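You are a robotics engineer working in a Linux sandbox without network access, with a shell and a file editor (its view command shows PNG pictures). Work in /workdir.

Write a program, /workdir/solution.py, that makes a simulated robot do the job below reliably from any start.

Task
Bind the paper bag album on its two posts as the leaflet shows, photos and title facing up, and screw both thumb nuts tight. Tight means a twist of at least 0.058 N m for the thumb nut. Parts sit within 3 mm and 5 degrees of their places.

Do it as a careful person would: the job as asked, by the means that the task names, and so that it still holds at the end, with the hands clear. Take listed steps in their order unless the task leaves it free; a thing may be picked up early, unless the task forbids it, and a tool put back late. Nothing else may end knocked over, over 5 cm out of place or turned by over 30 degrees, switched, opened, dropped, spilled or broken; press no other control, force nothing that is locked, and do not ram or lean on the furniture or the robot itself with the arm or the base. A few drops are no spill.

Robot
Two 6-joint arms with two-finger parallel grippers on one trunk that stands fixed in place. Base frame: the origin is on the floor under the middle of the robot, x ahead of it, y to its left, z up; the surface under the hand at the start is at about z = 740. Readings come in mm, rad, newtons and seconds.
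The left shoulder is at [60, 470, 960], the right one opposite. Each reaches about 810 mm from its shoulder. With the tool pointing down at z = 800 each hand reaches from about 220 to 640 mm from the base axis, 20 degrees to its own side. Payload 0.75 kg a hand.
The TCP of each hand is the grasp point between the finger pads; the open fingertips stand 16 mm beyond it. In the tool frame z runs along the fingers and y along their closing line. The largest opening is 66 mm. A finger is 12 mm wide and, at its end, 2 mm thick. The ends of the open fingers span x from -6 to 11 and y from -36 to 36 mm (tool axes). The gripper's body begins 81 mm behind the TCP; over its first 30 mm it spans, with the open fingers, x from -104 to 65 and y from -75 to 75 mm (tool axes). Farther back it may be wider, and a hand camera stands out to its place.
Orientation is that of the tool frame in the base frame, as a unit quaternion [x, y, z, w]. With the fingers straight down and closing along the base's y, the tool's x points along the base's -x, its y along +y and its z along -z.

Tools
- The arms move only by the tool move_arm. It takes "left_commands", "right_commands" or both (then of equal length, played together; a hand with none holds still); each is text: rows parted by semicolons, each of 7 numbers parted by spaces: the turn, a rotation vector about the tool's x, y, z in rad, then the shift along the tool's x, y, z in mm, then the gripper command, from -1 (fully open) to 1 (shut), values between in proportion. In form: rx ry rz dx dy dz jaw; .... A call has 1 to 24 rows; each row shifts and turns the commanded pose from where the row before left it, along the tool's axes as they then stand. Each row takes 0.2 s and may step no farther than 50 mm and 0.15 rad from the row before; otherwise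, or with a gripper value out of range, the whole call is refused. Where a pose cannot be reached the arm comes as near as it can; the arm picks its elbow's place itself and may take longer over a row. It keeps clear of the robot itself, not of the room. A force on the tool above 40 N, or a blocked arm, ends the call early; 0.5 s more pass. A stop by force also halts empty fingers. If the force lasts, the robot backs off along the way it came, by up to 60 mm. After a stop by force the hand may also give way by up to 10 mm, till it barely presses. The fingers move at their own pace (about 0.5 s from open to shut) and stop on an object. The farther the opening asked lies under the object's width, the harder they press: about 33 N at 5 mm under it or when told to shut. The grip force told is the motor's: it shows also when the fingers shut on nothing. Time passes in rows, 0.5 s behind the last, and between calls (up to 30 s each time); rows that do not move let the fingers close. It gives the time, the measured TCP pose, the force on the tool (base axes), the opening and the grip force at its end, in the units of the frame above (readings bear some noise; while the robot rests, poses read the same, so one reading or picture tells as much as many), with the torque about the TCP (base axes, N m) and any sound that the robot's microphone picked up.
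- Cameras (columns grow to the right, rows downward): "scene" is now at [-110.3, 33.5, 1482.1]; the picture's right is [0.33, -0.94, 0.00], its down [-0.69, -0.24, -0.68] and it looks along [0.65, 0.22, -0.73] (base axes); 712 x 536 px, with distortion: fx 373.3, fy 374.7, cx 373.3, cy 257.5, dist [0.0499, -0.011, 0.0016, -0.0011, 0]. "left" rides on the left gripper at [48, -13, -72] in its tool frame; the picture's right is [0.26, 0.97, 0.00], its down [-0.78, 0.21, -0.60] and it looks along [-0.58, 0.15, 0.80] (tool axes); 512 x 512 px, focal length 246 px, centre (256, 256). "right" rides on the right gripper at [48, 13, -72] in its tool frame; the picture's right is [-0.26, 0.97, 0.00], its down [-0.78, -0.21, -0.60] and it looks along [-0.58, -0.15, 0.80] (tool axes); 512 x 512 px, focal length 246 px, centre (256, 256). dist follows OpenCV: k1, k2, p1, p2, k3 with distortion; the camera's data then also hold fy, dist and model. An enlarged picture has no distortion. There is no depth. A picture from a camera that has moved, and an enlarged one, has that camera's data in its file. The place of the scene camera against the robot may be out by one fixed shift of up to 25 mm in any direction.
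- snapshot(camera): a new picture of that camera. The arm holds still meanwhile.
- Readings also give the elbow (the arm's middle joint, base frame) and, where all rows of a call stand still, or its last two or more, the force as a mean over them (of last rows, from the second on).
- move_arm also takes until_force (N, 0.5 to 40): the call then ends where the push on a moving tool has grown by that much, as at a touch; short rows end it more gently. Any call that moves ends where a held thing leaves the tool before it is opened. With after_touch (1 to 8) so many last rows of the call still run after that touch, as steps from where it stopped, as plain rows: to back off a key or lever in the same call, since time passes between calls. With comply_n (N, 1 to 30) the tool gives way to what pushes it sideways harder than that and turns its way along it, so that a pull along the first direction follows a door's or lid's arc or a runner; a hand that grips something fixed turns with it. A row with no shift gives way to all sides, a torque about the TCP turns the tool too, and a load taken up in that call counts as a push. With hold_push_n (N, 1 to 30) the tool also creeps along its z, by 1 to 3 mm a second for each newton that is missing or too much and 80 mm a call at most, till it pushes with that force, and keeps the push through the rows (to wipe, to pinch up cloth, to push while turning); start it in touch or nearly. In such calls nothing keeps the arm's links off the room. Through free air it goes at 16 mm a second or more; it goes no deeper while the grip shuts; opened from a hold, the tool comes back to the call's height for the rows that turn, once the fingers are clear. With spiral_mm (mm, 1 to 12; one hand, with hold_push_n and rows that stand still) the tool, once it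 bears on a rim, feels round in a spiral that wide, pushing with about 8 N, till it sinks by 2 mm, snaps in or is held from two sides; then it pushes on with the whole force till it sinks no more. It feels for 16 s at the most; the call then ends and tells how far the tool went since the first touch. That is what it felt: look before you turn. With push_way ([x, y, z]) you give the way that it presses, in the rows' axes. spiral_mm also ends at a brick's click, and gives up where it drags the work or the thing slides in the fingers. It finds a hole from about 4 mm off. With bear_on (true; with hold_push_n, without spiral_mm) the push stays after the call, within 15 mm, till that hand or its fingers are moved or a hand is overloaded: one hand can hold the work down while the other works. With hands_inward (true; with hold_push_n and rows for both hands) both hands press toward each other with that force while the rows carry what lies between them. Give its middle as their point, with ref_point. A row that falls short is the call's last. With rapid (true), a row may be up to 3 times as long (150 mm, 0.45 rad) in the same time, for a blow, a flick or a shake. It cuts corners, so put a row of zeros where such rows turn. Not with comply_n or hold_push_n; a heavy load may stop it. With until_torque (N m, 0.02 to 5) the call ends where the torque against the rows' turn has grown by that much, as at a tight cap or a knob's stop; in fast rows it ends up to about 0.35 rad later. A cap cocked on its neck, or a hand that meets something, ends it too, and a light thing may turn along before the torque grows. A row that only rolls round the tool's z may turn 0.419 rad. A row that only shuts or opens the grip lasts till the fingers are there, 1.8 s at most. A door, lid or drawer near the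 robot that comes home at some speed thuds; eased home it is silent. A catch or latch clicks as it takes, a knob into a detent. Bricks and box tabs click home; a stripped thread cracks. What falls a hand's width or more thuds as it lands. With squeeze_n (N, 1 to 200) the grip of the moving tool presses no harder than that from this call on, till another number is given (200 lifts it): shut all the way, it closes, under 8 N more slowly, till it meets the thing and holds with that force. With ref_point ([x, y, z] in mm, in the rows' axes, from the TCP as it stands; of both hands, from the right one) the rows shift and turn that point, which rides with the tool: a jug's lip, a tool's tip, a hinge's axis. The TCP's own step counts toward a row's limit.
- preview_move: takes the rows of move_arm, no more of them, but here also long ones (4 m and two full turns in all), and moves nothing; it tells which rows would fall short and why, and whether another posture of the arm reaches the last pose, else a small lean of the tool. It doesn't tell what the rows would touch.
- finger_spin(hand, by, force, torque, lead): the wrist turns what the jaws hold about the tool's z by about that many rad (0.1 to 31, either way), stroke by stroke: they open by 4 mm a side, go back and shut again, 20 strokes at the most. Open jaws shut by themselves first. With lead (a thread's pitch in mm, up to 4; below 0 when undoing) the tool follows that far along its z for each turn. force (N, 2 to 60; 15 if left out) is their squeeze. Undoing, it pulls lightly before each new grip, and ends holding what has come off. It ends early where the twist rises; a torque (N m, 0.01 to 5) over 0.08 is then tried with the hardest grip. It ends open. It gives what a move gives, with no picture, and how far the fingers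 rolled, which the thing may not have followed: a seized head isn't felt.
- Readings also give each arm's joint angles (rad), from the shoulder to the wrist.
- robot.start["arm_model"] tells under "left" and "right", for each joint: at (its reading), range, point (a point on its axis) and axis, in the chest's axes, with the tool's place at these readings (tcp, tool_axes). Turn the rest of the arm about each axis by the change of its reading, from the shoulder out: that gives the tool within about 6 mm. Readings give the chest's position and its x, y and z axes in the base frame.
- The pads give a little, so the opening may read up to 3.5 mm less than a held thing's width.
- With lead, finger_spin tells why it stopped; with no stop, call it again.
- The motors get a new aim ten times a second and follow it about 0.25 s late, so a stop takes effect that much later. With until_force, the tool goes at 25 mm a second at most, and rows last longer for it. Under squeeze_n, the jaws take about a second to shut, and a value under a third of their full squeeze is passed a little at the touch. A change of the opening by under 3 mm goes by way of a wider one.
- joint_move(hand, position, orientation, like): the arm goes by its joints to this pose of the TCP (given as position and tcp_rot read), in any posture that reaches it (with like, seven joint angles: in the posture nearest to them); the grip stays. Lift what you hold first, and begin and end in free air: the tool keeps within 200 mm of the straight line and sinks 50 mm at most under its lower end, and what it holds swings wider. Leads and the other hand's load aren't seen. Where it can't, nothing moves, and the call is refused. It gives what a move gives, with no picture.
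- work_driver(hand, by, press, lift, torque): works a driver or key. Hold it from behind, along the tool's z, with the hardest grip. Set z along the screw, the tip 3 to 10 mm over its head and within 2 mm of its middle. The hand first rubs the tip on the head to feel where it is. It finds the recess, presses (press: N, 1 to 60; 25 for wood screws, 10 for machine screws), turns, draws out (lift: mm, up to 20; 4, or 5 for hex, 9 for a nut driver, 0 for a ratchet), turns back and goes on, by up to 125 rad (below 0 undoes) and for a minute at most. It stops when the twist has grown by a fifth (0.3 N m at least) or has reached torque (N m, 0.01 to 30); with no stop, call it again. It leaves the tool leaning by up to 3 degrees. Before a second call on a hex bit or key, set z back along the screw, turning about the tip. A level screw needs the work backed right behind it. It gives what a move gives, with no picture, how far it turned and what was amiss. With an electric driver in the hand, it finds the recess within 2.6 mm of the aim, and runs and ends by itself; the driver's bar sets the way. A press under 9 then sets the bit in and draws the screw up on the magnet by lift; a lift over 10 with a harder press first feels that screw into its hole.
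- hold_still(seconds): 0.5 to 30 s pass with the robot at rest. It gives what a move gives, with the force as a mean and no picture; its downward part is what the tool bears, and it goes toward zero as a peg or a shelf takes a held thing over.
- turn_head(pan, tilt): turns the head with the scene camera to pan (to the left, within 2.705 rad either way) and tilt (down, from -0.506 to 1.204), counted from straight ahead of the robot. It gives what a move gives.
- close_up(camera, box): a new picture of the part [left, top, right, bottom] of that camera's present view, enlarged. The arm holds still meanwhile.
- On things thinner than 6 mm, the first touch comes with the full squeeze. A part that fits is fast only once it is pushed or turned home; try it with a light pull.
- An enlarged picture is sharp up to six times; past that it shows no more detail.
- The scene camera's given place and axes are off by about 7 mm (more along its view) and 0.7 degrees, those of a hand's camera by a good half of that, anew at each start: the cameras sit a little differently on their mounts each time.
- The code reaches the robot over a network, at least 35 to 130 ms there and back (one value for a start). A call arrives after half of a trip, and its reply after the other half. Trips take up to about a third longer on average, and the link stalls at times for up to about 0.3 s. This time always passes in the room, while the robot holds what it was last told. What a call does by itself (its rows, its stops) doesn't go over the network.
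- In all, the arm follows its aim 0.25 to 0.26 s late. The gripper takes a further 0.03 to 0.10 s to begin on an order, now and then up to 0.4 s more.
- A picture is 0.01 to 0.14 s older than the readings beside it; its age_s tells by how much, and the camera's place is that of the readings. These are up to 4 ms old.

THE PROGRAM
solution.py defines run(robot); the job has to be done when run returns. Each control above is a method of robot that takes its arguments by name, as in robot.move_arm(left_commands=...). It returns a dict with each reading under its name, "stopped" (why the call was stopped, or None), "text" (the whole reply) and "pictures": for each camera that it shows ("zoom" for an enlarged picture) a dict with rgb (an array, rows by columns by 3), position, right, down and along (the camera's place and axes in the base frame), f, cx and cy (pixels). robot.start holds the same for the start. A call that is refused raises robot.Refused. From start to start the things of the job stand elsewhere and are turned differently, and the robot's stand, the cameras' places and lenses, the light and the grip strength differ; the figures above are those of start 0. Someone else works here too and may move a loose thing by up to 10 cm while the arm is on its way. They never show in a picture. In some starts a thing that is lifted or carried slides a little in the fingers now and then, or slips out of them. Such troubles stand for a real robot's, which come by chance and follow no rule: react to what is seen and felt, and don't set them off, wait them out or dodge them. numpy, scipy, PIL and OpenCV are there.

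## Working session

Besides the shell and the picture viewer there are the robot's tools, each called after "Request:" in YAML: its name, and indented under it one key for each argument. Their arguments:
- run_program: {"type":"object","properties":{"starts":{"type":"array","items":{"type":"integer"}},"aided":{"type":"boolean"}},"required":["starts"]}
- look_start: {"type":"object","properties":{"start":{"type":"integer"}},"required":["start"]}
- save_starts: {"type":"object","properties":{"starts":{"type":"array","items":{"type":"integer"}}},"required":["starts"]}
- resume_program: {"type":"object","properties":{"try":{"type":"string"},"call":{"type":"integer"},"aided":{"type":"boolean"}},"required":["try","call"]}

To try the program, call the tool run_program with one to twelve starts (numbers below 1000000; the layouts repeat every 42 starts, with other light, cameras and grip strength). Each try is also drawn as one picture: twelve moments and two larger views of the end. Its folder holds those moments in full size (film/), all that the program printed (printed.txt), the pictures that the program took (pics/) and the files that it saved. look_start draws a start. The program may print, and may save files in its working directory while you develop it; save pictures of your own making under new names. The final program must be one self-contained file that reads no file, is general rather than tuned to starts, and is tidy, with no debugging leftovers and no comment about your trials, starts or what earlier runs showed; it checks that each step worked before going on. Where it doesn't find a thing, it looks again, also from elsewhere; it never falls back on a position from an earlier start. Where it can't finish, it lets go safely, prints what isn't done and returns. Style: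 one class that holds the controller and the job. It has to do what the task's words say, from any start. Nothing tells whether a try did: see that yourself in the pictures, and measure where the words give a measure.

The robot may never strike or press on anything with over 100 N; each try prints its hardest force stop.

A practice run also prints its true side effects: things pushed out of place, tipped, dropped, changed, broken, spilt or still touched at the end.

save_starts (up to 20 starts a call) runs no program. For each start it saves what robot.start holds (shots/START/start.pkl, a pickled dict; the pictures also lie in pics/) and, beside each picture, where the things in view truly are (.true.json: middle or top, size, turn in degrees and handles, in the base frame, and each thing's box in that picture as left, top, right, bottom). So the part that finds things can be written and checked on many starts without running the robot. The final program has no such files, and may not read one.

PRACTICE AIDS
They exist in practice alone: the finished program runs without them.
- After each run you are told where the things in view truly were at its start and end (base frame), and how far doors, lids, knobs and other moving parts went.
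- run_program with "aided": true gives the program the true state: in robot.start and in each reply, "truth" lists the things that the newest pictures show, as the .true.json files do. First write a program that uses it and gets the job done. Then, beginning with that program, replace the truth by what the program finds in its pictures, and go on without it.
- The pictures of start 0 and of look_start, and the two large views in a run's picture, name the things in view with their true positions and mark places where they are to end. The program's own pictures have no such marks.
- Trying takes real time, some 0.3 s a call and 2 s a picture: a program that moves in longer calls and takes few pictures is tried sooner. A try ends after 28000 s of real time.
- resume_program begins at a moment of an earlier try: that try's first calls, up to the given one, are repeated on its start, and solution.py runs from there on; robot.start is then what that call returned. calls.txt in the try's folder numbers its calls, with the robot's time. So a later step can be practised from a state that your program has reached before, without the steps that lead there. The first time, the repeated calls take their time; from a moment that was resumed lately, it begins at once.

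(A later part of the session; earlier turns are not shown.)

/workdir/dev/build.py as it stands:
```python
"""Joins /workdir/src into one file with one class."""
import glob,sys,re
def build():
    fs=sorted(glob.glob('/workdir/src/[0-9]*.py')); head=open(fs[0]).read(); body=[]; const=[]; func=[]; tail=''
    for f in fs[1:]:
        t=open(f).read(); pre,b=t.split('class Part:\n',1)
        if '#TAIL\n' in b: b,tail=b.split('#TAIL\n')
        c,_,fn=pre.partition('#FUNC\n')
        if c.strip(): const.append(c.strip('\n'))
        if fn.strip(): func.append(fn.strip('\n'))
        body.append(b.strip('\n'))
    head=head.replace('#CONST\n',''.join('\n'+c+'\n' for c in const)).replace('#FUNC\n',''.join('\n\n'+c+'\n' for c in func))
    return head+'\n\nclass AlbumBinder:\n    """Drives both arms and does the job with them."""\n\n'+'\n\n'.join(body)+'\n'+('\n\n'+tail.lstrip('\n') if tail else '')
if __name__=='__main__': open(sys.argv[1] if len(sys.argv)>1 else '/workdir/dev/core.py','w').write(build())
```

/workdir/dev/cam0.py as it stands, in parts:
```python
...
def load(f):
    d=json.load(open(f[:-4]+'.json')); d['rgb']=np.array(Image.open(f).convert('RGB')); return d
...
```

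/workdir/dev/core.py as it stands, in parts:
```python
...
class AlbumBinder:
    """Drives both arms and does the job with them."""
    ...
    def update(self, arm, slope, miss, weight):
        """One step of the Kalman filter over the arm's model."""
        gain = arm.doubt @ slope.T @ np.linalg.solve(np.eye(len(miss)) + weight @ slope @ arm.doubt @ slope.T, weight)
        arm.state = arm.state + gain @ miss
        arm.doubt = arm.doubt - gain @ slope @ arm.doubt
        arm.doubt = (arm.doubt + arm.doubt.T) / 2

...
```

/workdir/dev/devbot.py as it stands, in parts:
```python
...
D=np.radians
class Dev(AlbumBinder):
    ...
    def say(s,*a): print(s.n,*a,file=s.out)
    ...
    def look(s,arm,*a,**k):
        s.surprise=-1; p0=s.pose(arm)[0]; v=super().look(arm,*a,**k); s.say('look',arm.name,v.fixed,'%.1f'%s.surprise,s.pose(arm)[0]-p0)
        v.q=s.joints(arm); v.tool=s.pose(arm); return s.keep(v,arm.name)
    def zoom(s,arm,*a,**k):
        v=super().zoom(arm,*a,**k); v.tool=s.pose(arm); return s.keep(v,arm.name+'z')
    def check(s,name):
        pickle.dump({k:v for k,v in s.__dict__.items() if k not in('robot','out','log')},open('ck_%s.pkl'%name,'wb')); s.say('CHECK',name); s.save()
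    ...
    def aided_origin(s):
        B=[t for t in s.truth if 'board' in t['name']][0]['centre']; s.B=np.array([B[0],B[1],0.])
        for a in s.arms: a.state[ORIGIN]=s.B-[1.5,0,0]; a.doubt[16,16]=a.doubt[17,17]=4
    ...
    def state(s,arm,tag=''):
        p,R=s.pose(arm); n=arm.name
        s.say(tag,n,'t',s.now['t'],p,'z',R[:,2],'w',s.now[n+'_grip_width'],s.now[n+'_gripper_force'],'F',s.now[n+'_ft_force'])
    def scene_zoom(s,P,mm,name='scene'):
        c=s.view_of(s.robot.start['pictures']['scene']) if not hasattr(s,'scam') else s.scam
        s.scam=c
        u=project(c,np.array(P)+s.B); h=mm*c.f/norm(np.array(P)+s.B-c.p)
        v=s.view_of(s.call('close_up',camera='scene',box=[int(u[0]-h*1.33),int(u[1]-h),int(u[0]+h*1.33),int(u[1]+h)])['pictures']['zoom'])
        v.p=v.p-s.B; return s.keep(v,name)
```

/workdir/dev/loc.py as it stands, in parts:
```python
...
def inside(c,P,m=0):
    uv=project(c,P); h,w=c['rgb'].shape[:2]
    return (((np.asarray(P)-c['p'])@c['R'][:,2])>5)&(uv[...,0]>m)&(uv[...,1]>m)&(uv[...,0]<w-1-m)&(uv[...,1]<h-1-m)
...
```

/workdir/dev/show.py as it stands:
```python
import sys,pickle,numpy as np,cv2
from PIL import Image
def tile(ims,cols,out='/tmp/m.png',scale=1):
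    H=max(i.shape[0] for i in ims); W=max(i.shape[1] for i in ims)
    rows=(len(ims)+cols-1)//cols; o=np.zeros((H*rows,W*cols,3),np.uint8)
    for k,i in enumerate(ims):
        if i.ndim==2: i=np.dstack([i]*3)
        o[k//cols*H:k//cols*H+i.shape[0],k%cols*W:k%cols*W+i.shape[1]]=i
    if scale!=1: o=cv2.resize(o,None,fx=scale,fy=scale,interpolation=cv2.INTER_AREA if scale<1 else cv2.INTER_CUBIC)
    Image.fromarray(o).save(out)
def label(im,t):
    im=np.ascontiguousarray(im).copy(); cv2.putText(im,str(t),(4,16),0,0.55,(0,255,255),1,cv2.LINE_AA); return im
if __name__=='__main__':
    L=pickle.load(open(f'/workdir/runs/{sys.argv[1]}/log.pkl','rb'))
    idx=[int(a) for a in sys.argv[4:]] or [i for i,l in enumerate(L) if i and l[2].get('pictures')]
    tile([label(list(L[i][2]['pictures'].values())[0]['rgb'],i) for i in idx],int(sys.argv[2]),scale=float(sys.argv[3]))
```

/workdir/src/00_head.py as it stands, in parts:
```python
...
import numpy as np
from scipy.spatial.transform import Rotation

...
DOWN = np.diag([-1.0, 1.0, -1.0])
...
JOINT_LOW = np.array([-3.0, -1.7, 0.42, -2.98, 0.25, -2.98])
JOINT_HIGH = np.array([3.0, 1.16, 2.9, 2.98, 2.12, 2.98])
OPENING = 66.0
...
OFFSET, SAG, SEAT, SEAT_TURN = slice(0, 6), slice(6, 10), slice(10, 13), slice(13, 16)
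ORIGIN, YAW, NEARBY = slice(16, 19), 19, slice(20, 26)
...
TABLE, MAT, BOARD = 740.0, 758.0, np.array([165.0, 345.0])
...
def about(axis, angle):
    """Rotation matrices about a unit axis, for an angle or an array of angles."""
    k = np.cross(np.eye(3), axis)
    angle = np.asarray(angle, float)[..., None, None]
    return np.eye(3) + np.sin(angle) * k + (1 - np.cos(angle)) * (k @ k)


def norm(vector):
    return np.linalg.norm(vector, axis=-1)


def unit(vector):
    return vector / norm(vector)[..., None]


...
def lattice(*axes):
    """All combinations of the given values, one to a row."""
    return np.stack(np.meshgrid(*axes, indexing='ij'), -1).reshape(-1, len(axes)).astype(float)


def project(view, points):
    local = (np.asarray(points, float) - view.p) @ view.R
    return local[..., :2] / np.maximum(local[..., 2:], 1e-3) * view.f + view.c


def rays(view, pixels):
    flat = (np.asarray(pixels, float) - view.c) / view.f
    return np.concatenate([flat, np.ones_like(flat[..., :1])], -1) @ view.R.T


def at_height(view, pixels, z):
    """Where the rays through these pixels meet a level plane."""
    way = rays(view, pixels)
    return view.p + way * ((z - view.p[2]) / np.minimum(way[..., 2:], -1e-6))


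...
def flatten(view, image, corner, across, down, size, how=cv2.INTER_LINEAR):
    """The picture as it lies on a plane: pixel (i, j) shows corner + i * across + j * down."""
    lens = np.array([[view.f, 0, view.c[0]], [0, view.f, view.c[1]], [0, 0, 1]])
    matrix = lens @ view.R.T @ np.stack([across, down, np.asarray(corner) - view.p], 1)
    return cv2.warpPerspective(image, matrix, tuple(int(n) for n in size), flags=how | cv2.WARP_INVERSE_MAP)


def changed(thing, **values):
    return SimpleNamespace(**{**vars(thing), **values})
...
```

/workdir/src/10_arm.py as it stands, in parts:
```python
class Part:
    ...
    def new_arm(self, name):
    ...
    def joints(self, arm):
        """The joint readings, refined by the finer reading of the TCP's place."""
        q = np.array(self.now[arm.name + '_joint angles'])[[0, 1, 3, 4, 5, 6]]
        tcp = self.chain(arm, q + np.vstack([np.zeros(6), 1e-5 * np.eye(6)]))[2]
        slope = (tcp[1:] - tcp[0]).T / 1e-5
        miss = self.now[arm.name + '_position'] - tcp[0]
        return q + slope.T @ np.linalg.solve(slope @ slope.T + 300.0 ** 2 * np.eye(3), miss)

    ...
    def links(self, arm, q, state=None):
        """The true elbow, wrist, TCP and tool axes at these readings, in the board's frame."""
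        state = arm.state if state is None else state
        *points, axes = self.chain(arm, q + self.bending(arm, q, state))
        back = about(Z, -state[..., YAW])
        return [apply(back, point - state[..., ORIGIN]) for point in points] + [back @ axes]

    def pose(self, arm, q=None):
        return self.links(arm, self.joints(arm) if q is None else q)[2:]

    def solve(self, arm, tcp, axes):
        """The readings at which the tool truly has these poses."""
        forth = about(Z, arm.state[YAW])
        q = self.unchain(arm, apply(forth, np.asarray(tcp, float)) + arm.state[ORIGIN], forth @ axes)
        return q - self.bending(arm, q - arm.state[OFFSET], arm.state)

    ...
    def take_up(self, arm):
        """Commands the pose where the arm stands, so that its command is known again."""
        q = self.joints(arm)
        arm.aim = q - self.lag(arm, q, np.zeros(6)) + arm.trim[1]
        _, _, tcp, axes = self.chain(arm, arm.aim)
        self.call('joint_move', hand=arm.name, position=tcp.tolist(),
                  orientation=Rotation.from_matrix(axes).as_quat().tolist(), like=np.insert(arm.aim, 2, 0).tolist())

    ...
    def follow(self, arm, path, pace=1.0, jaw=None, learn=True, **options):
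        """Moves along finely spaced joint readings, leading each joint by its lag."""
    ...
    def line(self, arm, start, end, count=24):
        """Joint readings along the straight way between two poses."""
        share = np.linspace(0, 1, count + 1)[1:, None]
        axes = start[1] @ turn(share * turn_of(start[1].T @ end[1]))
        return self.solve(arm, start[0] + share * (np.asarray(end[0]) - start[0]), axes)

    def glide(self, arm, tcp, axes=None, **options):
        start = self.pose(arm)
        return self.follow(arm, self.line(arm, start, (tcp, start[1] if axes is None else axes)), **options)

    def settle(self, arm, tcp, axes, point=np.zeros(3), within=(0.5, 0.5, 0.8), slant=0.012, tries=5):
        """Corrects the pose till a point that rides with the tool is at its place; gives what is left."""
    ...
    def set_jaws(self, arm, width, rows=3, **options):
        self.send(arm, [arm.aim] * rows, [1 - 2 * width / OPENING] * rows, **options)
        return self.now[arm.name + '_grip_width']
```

```bash
cd /workdir; cat runs/010_start0/out.txt | cut -c1-220; ls runs/010_start0/*.pkl; cat > /tmp/t2.py <<'E'
import sys; sys.path.insert(0,'/workdir/dev')
from devbot import *; from show import *; import glob
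ims=[]
for f in sorted(glob.glob('/workdir/runs/010_start0/v*_shape.pkl')):
    v=pickle.load(open(f,'rb')); ims.append(v.rgb)
tile(ims,4,scale=0.65)
E
python3 /tmp/t2.py
```

```text
5 look left True 4.3 [ 2.43 -1.16  0.09]
5  left t 5.8 [-39.44 199.79 893.13] z [ 0.01  0.02 -1.  ] w 66.0 0.0 F [7.0, -2.5, -1.1]
7 look left True 1.8 [-2.1  -0.53  1.21]
7  left t 9.2 [-44.4  179.22 878.79] z [ 0.16 -0.29 -0.94] w 66.0 0.1 F [6.5, -0.7, -2.1]
9 look left True 1.4 [-0.06  0.16 -0.14]
9  left t 14.1 [-22.97 221.48 854.2 ] z [ 0.15  0.2  -0.97] w 66.0 0.1 F [-6.6, 3.2, 0.7]
27 STOP stopped in row 4 (left hand): the arm was blocked (hand on something outside); the commanded pose is now the measured one t: 33.8 | left_position: [439.5, 127.5, 945.5] | left_tcp_rot: [0.323, -0.609, 0.694, 0.21
28 STOP stopped in row 5 (left hand): the arm was blocked (hand on something outside); the commanded pose is now the measured one t: 35.3 | left_position: [444.1, 129.2, 953.0] | left_tcp_rot: [0.349, -0.588, 0.689, 0.23
30 look left True 1.8 [-0.68 -0.49  0.74]
34 look left True 1.8 [-0.07  0.25 -0.02]
42 fine [ 1.6   1.23 -0.11] [ 1.64 -0.06  1.92] [-0.75 -0.65  0.24] [1.42 1.05 1.  ] [0.5  1.1  0.08]
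47 fine [-1.52 -0.26 -0.3 ] [0.42 0.52 0.16] [-0.31 -0.77 -1.17] [-1.09 -0.12 -1.48] [1.97 0.17 1.86]
52 fine [ 1.68 -0.01  2.17] [-1.35 -0.86 -1.43] [-1.32 -1.06 -1.16] [ 0.01 -0.74  0.62] [1.96 0.58 1.05]
55 fine [-0.61 -1.29 -1.39] [ 0.02  0.38 -1.08] [-0.08  0.39  0.57]
59 fine [-1.58 -0.37 -0.79] [-0.81 -1.15  0.28] [-0.66 -0.81  0.28] [-0.42 -0.07 -0.7 ]
64 fine [0.95 0.1  0.23] [ 0.04 -0.53  1.06] [-0.52 -0.12  0.23] [0.57 0.6  0.11] [-1.86  0.39 -0.91]
69 fine [ 0.41 -0.5  -0.71] [-0.22  1.21 -0.42] [-1.27  1.08 -0.07] [-0.98 -0.48  0.33] [-0.26  0.15 -1.63]
71 fine [ 0.69 -1.    0.78] [-0.29  0.    0.61]
74 fine [ 0.59 -0.58  0.48] [ 0.74 -0.29  0.47] [0.13 0.11 0.18]
79 fine [-0.54 -2.5   0.07] [0.52 0.45 0.11] [-1.13 -1.2   0.09] [-1.09 -0.03  0.5 ] [0.25 0.75 0.31]
83 fine [ 1.06 -0.35  0.08] [-0.02 -0.02  0.97] [-0.62 -0.6  -1.87] [ 0.11 -0.27 -0.4 ]
86 fine [ 0.5  -0.95  0.41] [-0.56 -1.   -0.12] [-0.29 -0.06  0.  ]
91 fine [-1.57 -0.74  0.17] [ 1.1  -0.32  0.45] [1.84 0.22 1.29] [-0.74  0.36 -0.04] [-0.23 -0.   -0.35]
96 fine [0.82 1.37 0.28] [-0.77 -0.16 -0.49] [-1.66 -0.8  -0.83] [ 0.2  -0.71  0.59] [0.41 0.08 0.01]
100 fine [-1.93  1.4  -1.03] [ 0.63 -0.26  1.07] [-0.13 -0.81 -0.2 ] [-0.03  0.04 -0.27]
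105 fine [ 0.27 -2.06  1.03] [ 0.42 -1.65 -0.74] [-0.04  0.01 -1.25] [-0.55  0.18 -0.81] [1.43 0.98 1.15]
105 [[  0.53  -4.97  12.63  -9.94  -3.4    8.89]
 [ -1.28  -2.24   6.27 -15.    -2.73  11.51]]
runs/010_start0/log.pkl
runs/010_start0/v0005_left.pkl
runs/010_start0/v0007_left.pkl
runs/010_start0/v0009_left.pkl
runs/010_start0/v0017_scene.pkl
runs/010_start0/v0017_shape.pkl
runs/010_start0/v0018_scene.pkl
runs/010_start0/v0018_shape.pkl
runs/010_start0/v0025_scene.pkl
runs/010_start0/v0025_shape.pkl
runs/010_start0/v0026_scene.pkl
runs/010_start0/v0026_shape.pkl
runs/010_start0/v0030_left.pkl
runs/010_start0/v0031_leftz.pkl
runs/010_start0/v0032_leftz.pkl
runs/010_start0/v0034_left.pkl
runs/010_start0/v0035_leftz.pkl
runs/010_start0/v0036_leftz.pkl
```

View /tmp/m.png

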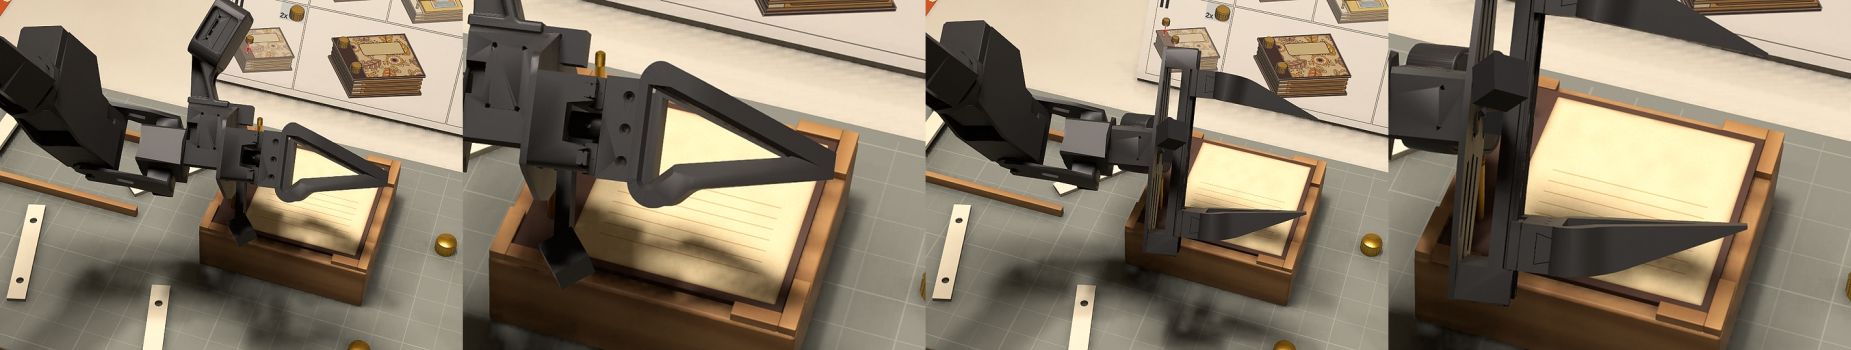

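```bash
cd /workdir; cat > /tmp/t2.py <<'E'
import sys; sys.path.insert(0,'/workdir/dev')
from devbot import *; from show import *; import glob
ims=[]
for f,ax,off in (('0017',0,0),('0025',1,0)):
    v=pickle.load(open(f'/workdir/runs/010_start0/v{f}_shape.pkl','rb')); p,R=v.tool
    s=0.25; o=p+R[:,2]*-260+R[:,ax]*-130
    im=flatten(v,v.rgb,o,R[:,2]*s,R[:,ax]*s,(1240,960)); im=np.clip((im/255.)**0.55*255,0,255).astype(np.uint8)
    for z in range(-260,50,20):
        x=int((z+260)/s); cv2.line(im,(x,0),(x,959),(0,255,255),1); cv2.putText(im,str(z),(x+2,14),0,0.5,(255,0,0),1)
    for y in range(-120,110,20):
        x=int((y+130)/s); cv2.line(im,(0,x),(1239,x),(0,255,255),1); cv2.putText(im,str(y),(2,x-2),0,0.5,(255,0,0),1)
    ims.append(im); print(R.T@(v.p-p))
tile(ims,2,scale=0.8)
E
python3 /tmp/t2.py
```

```text
[  -1.45 -774.26   -0.83]
[771.69 -52.    -0.49]
```

View /tmp/m.png

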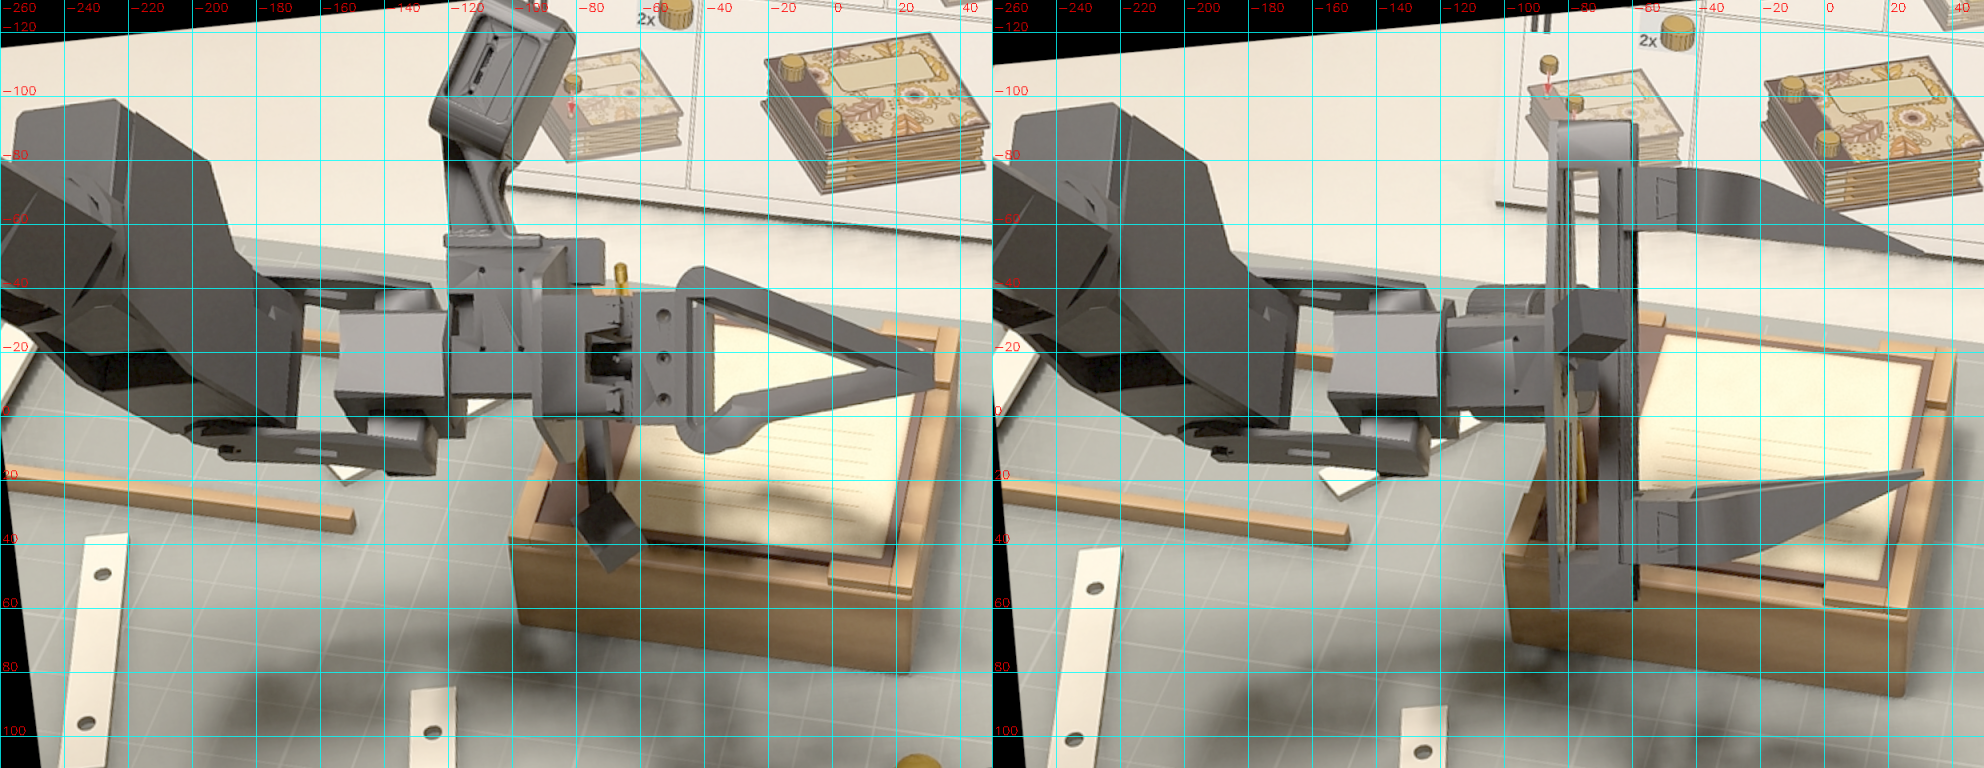

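```bash
cd /workdir; cat > dev/sv.py <<'E'
import sys,glob,pickle
sys.path.insert(0,'/workdir/dev')
from show import *
run=glob.glob('/workdir/runs/%s*'%sys.argv[1])[0]
fs=[f for a in sys.argv[4:] for f in sorted(glob.glob(run+'/v%s*.pkl'%(a.zfill(4) if a.isdigit() else a)))]
tile([label(pickle.load(open(f,'rb')).rgb,f.split('/')[-1][1:-4]) for f in fs],int(sys.argv[2]),scale=float(sys.argv[3]))
E
python3 dev/sv.py 010 3 1 30 31 32 34 35 36
```

```text
(no output)
```

View /tmp/m.png

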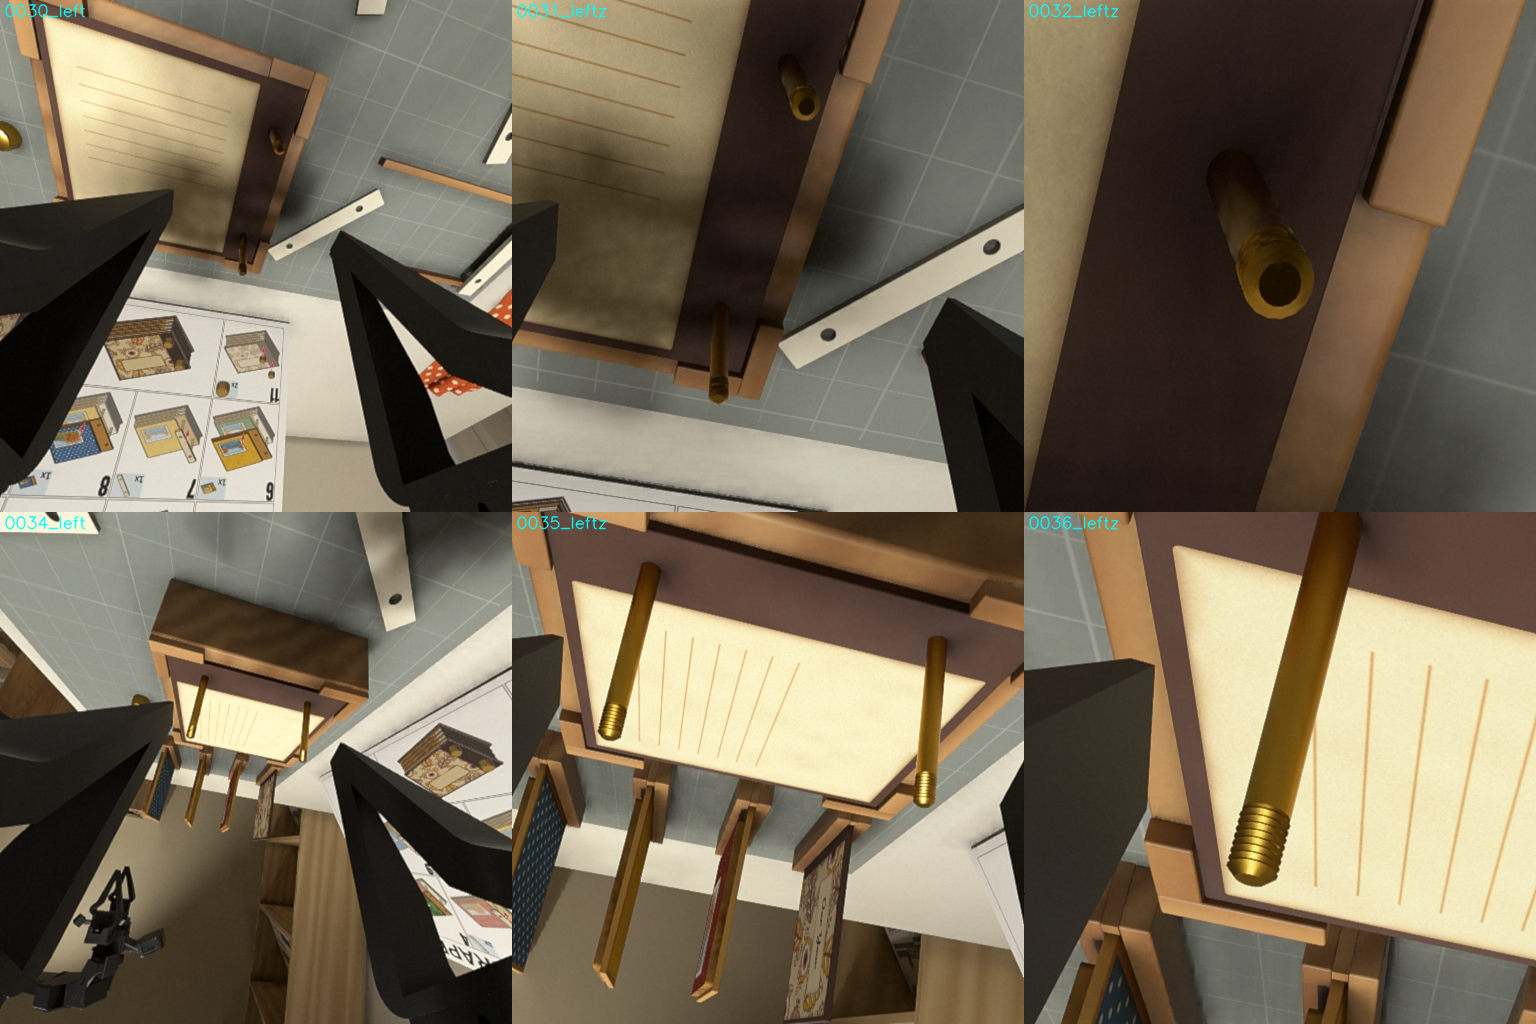

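```bash
cd /workdir; cat > /tmp/t3.py <<'E'
import sys; sys.path.insert(0,'/workdir/dev')
from devbot import *
V={n:pickle.load(open(f'/workdir/runs/010_start0/v00{n}_leftz.pkl','rb')) for n in (31,32,35,36)}
def tri(obs):
    A=np.zeros((3,3));b=np.zeros(3)
    for n,uv in obs:
        d=unit(rays(V[n],uv)); M=np.eye(3)-np.outer(d,d); A+=M;b+=M@V[n].p
    P=np.linalg.solve(A,b); return P,[project(V[n],P)-uv for n,uv in obs]
print(tri([(32,(256,284)),(36,(227,368))]))
print(tri([(31,(207,400)),(35,(412,292))]))
print(tri([(32,(208,177)),(35,(137,56))]))
print(V[32].f,V[32].c,V[36].f,norm(V[32].p-[5,53,850]))
for uv in ((342,203),(421,226)): print(at_height(V[32],uv,811),at_height(V[32],uv,808))
print(at_height(V[32],[(60,270),(262,460),(335,170),(380,30)],807))
L=pickle.load(open('/workdir/runs/010_start0/log.pkl','rb'))
class R: start=pickle.load(open('/workdir/shots/0/start.pkl','rb'))
b=AlbumBinder(R); last=None
for n,c,k,r,st in L[37:70]:
    if 'left_position' not in r: continue
    b.now=r; q=b.joints(b.left)
    if last is not None and n>39: print(n,((st[0][0]-last[1])*1000).round(0),'|',((last[0]-last[2])*1000).round(1),((last[0]-st[0][0])*1000).round(1))
    last=(q,st[0][0],last[0] if last else q)
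E
python3 /tmp/t3.py
```

```text
(array([  4.56,  51.42, 849.84]), [array([-0.57,  1.2 ]), array([-0.84, -0.36])])
(array([ 74.73,  51.76, 849.77]), [array([ 0.14, -0.8 ]), array([0.61, 0.66])])
(array([  4.25,  51.47, 806.66]), [array([ 0.86, -1.8 ]), array([0.7 , 0.34])])
1465.5 [112.6 922.3] 1465.5 113.1774118564662
[  2.79  63.58 811.  ] [  3.15  64.2  808.  ]
[  2.76  71.44 811.  ] [  3.12  72.22 808.  ]
[[ 15.81  39.87 807.  ]
 [ 28.55  64.76 807.  ]
 [  0.78  62.79 807.  ]
 [-10.89  62.83 807.  ]]
40 [-2. 38. -3.  0.  0.  0.] | [-2.1  5.3 -1.  -2.   2.   7. ] [  9.5 -15.8  20.  -23.2  -5.   31.4]
41 [ -1. -35.  -3.   0.   0.   0.] | [ -3.7   0.2  -5.9   3.1  -0.1 -12. ] [  6.4  19.6  17.2 -20.1  -5.1  19.4]
42 [12. -2. 19.  0.  0.  0.] | [  7.5  -1.4   5.  -12.    1.5  14. ] [  1.5  19.8   3.2 -32.1  -3.6  33.4]
43 [ -9.   0. -17.   0.   0.   0.] | [-1.5 -0.5 -3.1  7.   0.6 -2. ] [  9.2  19.3  17.4 -25.1  -3.   31.4]
44 [  0.  41.  -2. -11. -10.  17.] | [ -0.5   6.9  -1.7 -10.  -11.9  14. ] [  8.7 -14.9  17.6 -24.6  -4.9  28.8]
45 [ 11. -37.  19.   0.   0.   0.] | [ 3.  -2.2  3.3  6.9  2.9 -9. ] [  1.1  20.    1.6 -17.7  -2.   19.8]
46 [ -9.   0. -17.   0.   0.   0.] | [ -4.7  -2.8  -1.9  12.1   1.8 -14. ] [ 5.4 17.2 16.4 -5.6 -0.2  5.8]
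47 [ 7. 36. -1.  0.  0.  0.] | [  2.1   1.1  -1.2 -11.9  -1.5  14. ] [  0.9 -17.2  16.  -17.5  -1.8  19.8]
48 [ 1.  1. 16.  0.  0.  0.] | [ 2.8  2.1  9.8 -7.1 -5.5  9. ] [  2.5 -16.6   9.4 -24.6  -7.3  28.8]
49 [-39.  26. -27.  16. -23. -40.] | [-33.4  28.2 -15.2  26.  -17.6 -52. ] [  7.8 -14.4  20.8 -14.2  -1.7  17.1]
50 [ -1. -37.  -3.   0.   0.   0.] | [-4.4 -4.3 -5.5  0.1 -1.3  1. ] [  4.2  18.5  17.9 -14.1  -3.   18.1]
51 [ 5. 35. 13.  0.  0.  0.] | [ 0.1  0.6  0.3 -4.   0.  -1. ] [ -0.8 -15.8   5.1 -18.1  -3.   17.1]
52 [2. 1. 2. 0. 0. 0.] | [ 1.4  1.5  5.6 -7.9 -5.7  7. ] [ -1.9 -15.1   8.7 -26.   -8.8  24.1]
53 [  1. -35.   0.   0.   0.   0.] | [ 5.5 -1.4  1.6  2.9  6.8  1. ] [  2.6  18.8  10.3 -23.1  -1.9  25.1]
54 [ 40. -38.  37. -59.  21. 104.] | [ 38.1 -41.9  35.1 -52.   18.   95. ] [  0.9  14.9   8.6 -16.4  -5.4  16. ]
55 [  0.  33. -11.  14.  -6. -25.] | [  2.6  -0.1   1.7   5.1  -4.2 -14. ] [  3.1 -18.5  21.2 -24.8  -3.5  27.1]
56 [-3.  2.  0.  0.  0.  0.] | [-0.3  5.2 -1.9  2.   0.3  0. ] [  5.8 -15.6  19.3 -22.9  -3.2  27.1]
57 [ -2.   2.  43. -69. -29.  84.] | [ -2.7   2.   29.3 -61.1 -28.3  69. ] [  4.8 -15.3   5.1 -15.   -2.9  12.5]
58 [  4. -32.   3.   0.   0.   0.] | [  0.4   1.1   3.1 -12.9   0.1  14. ] [  0.7  17.4   4.8 -27.9  -2.9  26.5]
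59 [ -0.  -1. -16.  14.   5. -25.] | [  0.2   0.1  -1.5  11.1   2.1 -17. ] [  1.   19.   18.9 -30.6  -5.4  34.7]
60 [ 2. -1. 16.  0.  0.  0.] | [  1.4  -3.    0.4   5.    0.3 -11. ] [  0.   17.4   3.8 -25.6  -5.1  23.7]
61 [-11.  44. -57.  61.  25. -68.] | [ -4.    8.5 -35.4  54.   18.7 -57. ] [  6.9 -17.7  25.1 -32.6 -11.   34.3]
62 [-0.  1. -1.  0.  0.  0.] | [-2.1  4.3 -3.8  2.1  1.5 -4. ] [  5.3 -14.3  22.9 -30.5  -9.4  30.3]
63 [  6. -35.   0.   0.   0.   0.] | [ 1.9  0.2 -4.7  2.   7.1  0. ] [  1.1  20.9  18.2 -28.5  -2.3  30.3]
64 [ 1. -1. 16.  0.  0.  0.] | [  0.9  -2.8   3.5   7.   -2.8 -10. ] [  1.1  19.3   5.9 -21.5  -5.1  20.3]
65 [ -6.  35. -18.   0.   0.   0.] | [ -0.5   2.6  -6.2 -13.    1.4  19. ] [  6.9 -12.8  18.1 -34.5  -3.7  39.3]
66 [-36.   4. -10.  51.  -9. -79.] | [-34.4   1.   -8.3  53.   -1.7 -80. ] [  8.9 -15.6  19.6 -32.9   4.   37.9]
67 [ 9.  3. -2.  0.  0.  0.] | [  0.1   3.2  -5.2  24.    0.  -26. ] [  0.4 -15.3  16.5  -8.9   4.   11.9]
68 [-10.   0.  12.   0.   0.   0.] | [ -0.2   2.4   0.7 -17.   -6.7  17. ] [ 10.4 -12.9   4.8 -25.9  -2.7  28.9]
69 [ -1. -36.   5.   0.   0.   0.] | [ -4.9  -0.3   0.4  14.    1.2 -17. ] [  6.3  22.7   0.5 -11.9  -1.5  11.9]
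70 [ 8. -2.  2.  0.  0.  0.] | [ 3.5 -6.1  0.9 -2.2  5.6  5. ] [  2.2  18.9  -0.6 -14.    4.1  16.9]
```

```bash
cd /workdir; cat > src/30_plan.py <<'E'
# A finger's outline: its z, its two ends along x, and its inner and outer face beyond the pad.
FINGER = np.array([[16, 0, 7, 0, 2], [8, -3, 9, 0, 6], [0, -6, 11, 0, 10], [-10, -10, 12, 1, 15],
                   [-22, -15, 14, 2, 21], [-34, -20, 16, 3, 26], [-46, -26, 23, 4, 29],
                   [-57, -31, 28, 5, 29], [-76, -24, 18, 6, 29]], float)
# The rest of the hand as boxes in the tool's frame: rail, camera, motor, bracket and wrist.
BODY = np.array([[-22, 17, -75, 75, -108, -78], [39, 65, -23, 23, -97, -73], [-40, 12, -23, 23, -136, -88],
                 [-116, -40, -22, 22, -142, -97], [-24, 24, -26, 26, -200, -136]], float)
#FUNC
def box(middle, half, yaw=0.0):
    return np.r_[middle, half, yaw]


def block(x, y, top):
    """An upright box that stands on the floor."""
    return box([np.mean(x), np.mean(y), top / 2], [np.ptp(x) / 2, np.ptp(y) / 2, top / 2])


def distances(points, boxes):
    """The distance from each point to the nearest box; negative inside."""
    points = np.asarray(points, np.float32)
    least = np.full(points.shape[:-1], 1e3, np.float32)
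    for x, y, z, half_x, half_y, half_z, yaw in np.array(boxes, np.float32).reshape(-1, 7):
        dx, dy, cos, sin = points[..., 0] - x, points[..., 1] - y, np.cos(yaw), np.sin(yaw)
        a, b = abs(cos * dx + sin * dy) - half_x, abs(cos * dy - sin * dx) - half_y
        c = abs(points[..., 2] - z) - half_z
        outside = np.sqrt(np.maximum(a, 0) ** 2 + np.maximum(b, 0) ** 2 + np.maximum(c, 0) ** 2)
        least = np.minimum(least, outside + np.minimum(np.maximum(np.maximum(a, b), c), 0))
    return least


def frame(along, closing):
    """Tool axes from the way the fingers point and the line on which they close."""
    along = unit(np.asarray(along, float))
    across = unit(np.cross(closing, along))
    return np.stack([across, np.cross(along, across), along + 0 * across], -1)
class Part:
    # ------------------------------------------------------------ free ways

    @staticmethod
    def finger_points(opening):
        side = [[x, opening / 2 + y, z] for z, *ends in FINGER for x in ends[:2] for y in ends[2:]]
        return np.array([side, np.array(side) * [1, -1, 1]])

    def hand_points(self, arm, opening):
        """Points on the hand and its load in the tool's frame, each with the room it needs."""
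        fingers = self.finger_points(opening).reshape(-1, 3)
        body = [lattice(*[np.linspace(low, high, int((high - low) / 32) + 2) for low, high in part.reshape(3, 2)])
                for part in BODY]
        load = np.zeros((0, 3)) if arm.load is None else arm.load
        points = np.vstack([fingers, *body, load])
        room = np.clip(-0.08 * points[:, 2], 0, 8)
        room[len(points) - len(load):] = 0
        return points, room

    def other(self, arm):
        return self.right if arm is self.left else self.left

    def arm_spheres(self, arm, q):
        """Middles and radii of spheres round an arm's links."""
        elbow, wrist, tcp, axes = self.links(arm, q)
        shoulder = (arm.shoulder - arm.state[ORIGIN]) @ about(Z, arm.state[YAW])
        middles = [shoulder + share * (elbow - shoulder) for share in (0.5, 0.75, 1)]
        middles += [elbow + share * (wrist - elbow) for share in np.linspace(0.15, 1, 7)]
        return np.stack(middles, -2), np.array([55] * 3 + [45] * 7)

    def clearance(self, arm, q, opening=None, without=()):
        """The room that the arm has to spare at each of these postures; very low beyond its joints' ends."""
        q = np.atleast_2d(q)
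        spare = np.full(len(q), -1e3)
        valid = ((q > JOINT_LOW) & (q < JOINT_HIGH)).all(1)
        if not valid.any():
            return spare
        points, room = self.hand_points(arm, (1 - arm.jaw) * OPENING / 2 if opening is None else opening)
        tcp, axes = self.pose(arm, q[valid])
        middles, radii = self.arm_spheres(arm, q[valid])
        points = np.concatenate([tcp[:, None] + points @ axes.transpose(0, 2, 1), middles], 1)
        room = np.r_[room, radii]
        free = distances(points, [thing for name, thing in self.things.items() if name not in without]) - room
        mate = self.other(arm)
        middles, radii = self.arm_spheres(mate, self.joints(mate))
        to_mate = distances(points, np.c_[middles, np.outer(radii, [0.8] * 3), 0 * radii])
        tcp, axes = self.pose(mate)
        parts = np.vstack([BODY, [-30, 28, -62, 62, -80, -30], [-18, 16, -55, 55, -30, 16]]).reshape(-1, 3, 2)
        parts = np.c_[parts.mean(2), np.ptp(parts, axis=2) / 2, np.zeros(len(parts))]
        to_mate = np.minimum(to_mate, distances((points - tcp) @ axes, parts)) - room - 20
        spare[valid] = np.minimum(free, to_mate).min(1)
        return spare

    @staticmethod
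    def between(*postures):
        return np.vstack([np.linspace(a, b, int(abs(b - a).max() / 0.03) + 2)[1:]
                          for a, b in zip(postures, postures[1:])])

    def route(self, arm, goal):
        """Joint readings along a free way to this posture, or None."""
        start = np.clip(self.joints(arm), JOINT_LOW + 0.002, JOINT_HIGH - 0.002)
        spare = self.clearance(arm, [start, goal])

        def free(a, b):
            path = self.between(a, b)
            tcp = self.pose(arm, np.vstack([start, goal, path]))[0]
            needed = np.minimum(spare - 1 + 0.3 * norm(tcp[2:, None] - tcp[:2]), 20).min(1)
            return (self.clearance(arm, path) > needed).all()

        if free(start, goal):
            return self.between(start, goal)
        stops = [start, goal]
        for end in (start, goal):
            tcp, axes = self.pose(arm, end)
            stops += [self.solve(arm, tcp + shift, axes)
                      for shift in (50 * Z, 120 * Z, -60 * axes[:, 2], 90 * Z - 60 * axes[:, 2])]
        chance = np.random.default_rng(0)
        stops += list(np.linspace(start, goal, 50) + chance.normal([0, -0.4, -0.1, 0, 0, 0], 0.3, (50, 6)))
        stops = np.array(stops)
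        stops = stops[(self.clearance(arm, stops) > 20) | (np.arange(len(stops)) < 2)]
        lengths = norm((stops[:, None] - stops) * [1, 1, 1, 0.4, 0.4, 0.3]) + 0.1
        lengths[0, 1] = lengths[1, 0] = np.inf
        tried = set()
        for _ in range(80):
            before = shortest_path(np.where(np.isinf(lengths), 0, lengths), indices=0, return_predecessors=True)[1]
            order = [1]
            while order[0] > 0:
                order.insert(0, before[order[0]])
            if order[0] < 0:
                return None
            for a, b in zip(order, order[1:]):
                if (a, b) not in tried and not free(stops[a], stops[b]):
                    lengths[a, b] = lengths[b, a] = np.inf
                    break
                tried.add((a, b))
            else:
                return self.between(*stops[order])
        return None

    def travel(self, arm, goal, pace=1.0):
        """Goes to a posture by a free way."""
        path = self.route(arm, goal)
        if path is None:
            raise Trouble('no free way for the %s arm' % arm.name)
        if not self.follow(arm, path, pace):
            raise Trouble('the %s arm was stopped on its way' % arm.name)

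    def park(self, arm):
        self.travel(arm, np.array([-0.05, -0.15, 1.6, 0.0, 1.5, 0.0]))

    def unhidden(self, arm, pixels, opening):
        """Which pixels of a hand's picture are neither off its edge nor on its fingers."""
        mask = np.zeros((512, 512), np.uint8)
        camera = changed(arm.camera, p=arm.camera.p + arm.state[SEAT])
        for finger in self.finger_points(opening):
            cv2.fillConvexPoly(mask, cv2.convexHull(np.round(project(camera, finger[:-4])).astype(np.int32)), 1)
        mask[[0, -1]] = mask[:, [0, -1]] = 1
        room = cv2.distanceTransform(1 - mask, cv2.DIST_L2, 3)
        u, v = np.moveaxis(np.clip(pixels, 0, 511).astype(int), -1, 0)
        return room[v, u]

    def viewpoint(self, arm, points, distance, toward=Z, leeway=0.6, without=()):
        """A posture from which the hand's camera sees these points, from about the given side."""
        points = np.asarray(points, float)
        middle, chance, count = points.mean(0), np.random.default_rng(1), 6000
        side = unit(toward + chance.normal(0, leeway / 2, (count, 3)) * chance.random((count, 1)))
        span = distance * chance.uniform(0.95, 1.4, count)
        sight = unit(rays(arm.camera, chance.uniform([150, 60], [362, 360], (count, 2))))
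        axes = frame(-side, chance.normal(size=(count, 3))) @ frame(sight, Y).transpose(0, 2, 1)
        eye = middle + side * span[:, None]
        q = self.solve(arm, eye - axes @ (arm.camera.p + arm.state[SEAT]), axes)
        local = (points - eye[:, None]) @ axes @ arm.camera.R
        room = self.unhidden(arm, local[..., :2] / np.maximum(local[..., 2:], 1) * arm.camera.f + arm.camera.c,
                             (1 - arm.jaw) * OPENING / 2).min(1)
        cost = (4 * norm(side - toward) / leeway + 3 * span / distance - np.minimum(room, 40) / 20
                + 0.4 * norm((q - self.joints(arm)) * [1, 1, 1, 0.5, 0.5, 0.5]))
        good = np.nonzero((room > 12) & ((q > JOINT_LOW + 0.1) & (q < JOINT_HIGH - 0.1)).all(1))[0]
        good = good[np.argsort(cost[good])][:300]
        lines = points[:, None] + np.linspace(0.08, 1, 30)[:, None] * (eye[good, None, None] - points[:, None])
        open_view = distances(lines, [thing for name, thing in self.things.items() if name not in without]) > 0
        good = good[open_view.all((1, 2)) & (self.clearance(arm, q[good]) > 20)]
        return q[good[0]] if len(good) else None
E
python3 - <<'E'
import re
p='/workdir/src/00_head.py'; t=open(p).read()
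t=t.replace("from scipy.spatial.transform import Rotation","from scipy.sparse.csgraph import shortest_path\nfrom scipy.spatial.transform import Rotation")
t=t.replace("#CONST\n","#CONST\n\nTrouble = RuntimeError\n")
open(p,'w').write(t)
E
cat > src/05_init.py <<'E'
class Part:
    def __init__(self, robot):
        self.robot, self.now = robot, robot.start
        self.left, self.right = self.arms = self.new_arm('left'), self.new_arm('right')
        self.things = {}
        self.posts = np.array([[5.0, 52.0, 850.0], [75.0, 52.0, 850.0]])

    def furnish(self, origin):
        """Enters what stands at a fixed place on and round the board."""
        self.things.update(
            table=block((-900, 900), (-1200, 1200), TABLE), board=box([0, 0, MAT - 20], [*BOARD, 20]),
            stand=block((-900, 178 - origin[0]), (-1200, 1200), 835), leaflet=block((222, 600), (-420, 420), 1010),
            nest=block((-26, 106), (-72, 72), 811), rack=block((-132, 131), (-298, -172), 777),
            rail0=block((4, 12), (146, 332), 768), rail1=block((98, 106), (146, 332), 768))
        for i, post in enumerate(self.posts):
            self.things['post%d' % i] = box(post - 25 * Z, [3, 3, 25])
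        for i, x in enumerate((-118, -60, -2, 56, 117)):
            self.things['slot%d' % i] = block((x - 5, x + 5), (-293, -177), 886)
E
python3 dev/build.py
cat > solution.py <<'E'
import sys; sys.path.insert(0,'/workdir/dev')
from devbot import *
def run(robot):
    b=Dev(robot); b.aided_origin(); b.furnish(b.B); L,R=b.arms
    for a in b.arms: b.take_up(a)
    b.park(R)
    for p,yaw,t in (([-40,200,900],0,0),([-40,180,880],-60,20),([-20,220,860],50,15)):
        b.travel(L,b.solve(L,p,about(Z,D(yaw))@about(Y,-D(t))@DOWN)); b.look(L)
    b.park(L)
    for p,yaw,t in (([-60,-100,930],0,0),([-70,-120,920],60,20),([-60,-110,900],-40,15)):
        b.travel(R,b.solve(R,p,about(Z,D(yaw))@about(Y,-D(t))@DOWN)); b.look(R)
    b.check('cal')
    a=D(60); G=frame([0,np.sin(a),-np.cos(a)],X); g=np.array([55,-277,867.])
    b.say(b.solve(R,g,G),b.solve(R,g,G@about(Z,np.pi)))
    b.travel(R,b.solve(R,g-50*G[:,2],G)); b.look(R); b.zoom(R,[g],40)
    b.set_jaws(R,30); b.glide(R,g,G); b.settle(R,g,G,within=(1,1,1),tries=2); b.look(R,fix=False)
    b.set_jaws(R,0,5); b.state(R,'grip'); b.look(R,fix=False)
    p,A=b.pose(R)
    # page frame: origin between the holes on the underside, axes as in the album
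    P=np.stack([Y,-Z,-X],1); o=np.array([59,-235,767.])
    inh=(A.T@(o-p),A.T@P); R.load=inh[0]+lattice([-55,0,55],[9,-50,-113],[0])@inh[1].T
    b.glide(R,p+40*Z,G,pace=0.4); b.state(R,'up'); b.things.pop('slot3')
    b.glide(R,p+150*Z,G); b.scene_zoom(p+100*Z+[0,45,0],80)
    b.travel(L,b.viewpoint(L,b.posts,150,without=('post0','post1'))); b.look(L); b.zoom(L,b.posts,25)
    T=about(X,D(-5))@inh[1].T; t=b.posts.mean(0)+[0,0,8]-T@inh[0]
    b.say(b.solve(R,t,T),b.clearance(R,b.solve(R,t+20*Z,T)))
    b.travel(R,b.solve(R,t+20*Z,T)); b.glide(R,t,T); b.say(b.settle(R,t,T,inh[0],tries=2))
    b.look(L,fix=False); b.zoom(L,b.posts,25); b.look(R); b.scene_zoom([30,0,850],90)
    b.inh=inh; b.T=T; b.t=t
    b.check('hover')
E
```

```text
(no output)
```

Request:
run_program:
  starts: [0]
  aided: true

```text
start 0: the program crashed; ended at 18 s after 10 calls; force stops 0; side effects: none; picture: runs/011_start0/film.png
truly, at the start (base frame, mm): paper bag page middle [521.0, -55.0, 819.0], turned -180.0 degrees; spacer strip middle [541.0, 306.0, 760.0], turned -132.0 degrees; paper bag page middle [347.0, -55.0, 819.0], turned -180.0 degrees; spacer strip middle [349.0, 260.0, 760.0], turned -75.0 degrees; paper bag page middle [463.0, -55.0, 819.0], turned -180.0 degrees; spacer strip middle [400.0, 401.0, 760.0], turned -74.0 degrees; paper bag page middle [405.0, -55.0, 819.0], turned -180.0 degrees; spacer strip middle [520.0, 486.0, 770.0], turned -90.0 degrees; floral front cover middle [582.0, -55.0, 822.0], turned -22.0 degrees; thumb nut middle [527.0, 52.0, 765.0], turned -136.0 degrees; thumb nut middle [388.0, 97.0, 765.0], turned 17.0 degrees; post-bound back cover middle [505.0, 180.0, 826.0], turned -90.0 degrees; binding project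 board middle [465.0, 180.0, 774.0], turned -90.0 degrees
truly, at the end (base frame, mm): paper bag page middle [521.0, -55.0, 819.0], turned -180.0 degrees; spacer strip middle [541.0, 306.0, 760.0], turned -132.0 degrees; paper bag page middle [347.0, -55.0, 819.0], turned -180.0 degrees; spacer strip middle [349.0, 260.0, 760.0], turned -75.0 degrees; paper bag page middle [463.0, -55.0, 819.0], turned -180.0 degrees; spacer strip middle [400.0, 401.0, 760.0], turned -74.0 degrees; paper bag page middle [405.0, -55.0, 819.0], turned -180.0 degrees; spacer strip middle [520.0, 486.0, 770.0], turned -90.0 degrees; floral front cover middle [582.0, -55.0, 822.0], turned -22.0 degrees; thumb nut middle [527.0, 52.0, 765.0], turned -136.0 degrees; thumb nut middle [388.0, 97.0, 765.0], turned 17.0 degrees; post-bound back cover middle [505.0, 180.0, 826.0], turned -90.0 degrees
Traceback (most recent call last):
  File "solution.py", line 11, in run
    b.travel(R,b.solve(R,p,about(Z,D(yaw))@about(Y,-D(t))@DOWN)); b.look(R)
    ~~~~~~~~^^^^^^^^^^^^^^^^^^^^^^^^^^^^^^^^^^^^^^^^^^^^^^^^^^^^
  File "/workdir/dev/core.py", line 647, in travel
    raise Trouble('no free way for the %s arm' % arm.name)
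RuntimeError: no free way for the right arm
```

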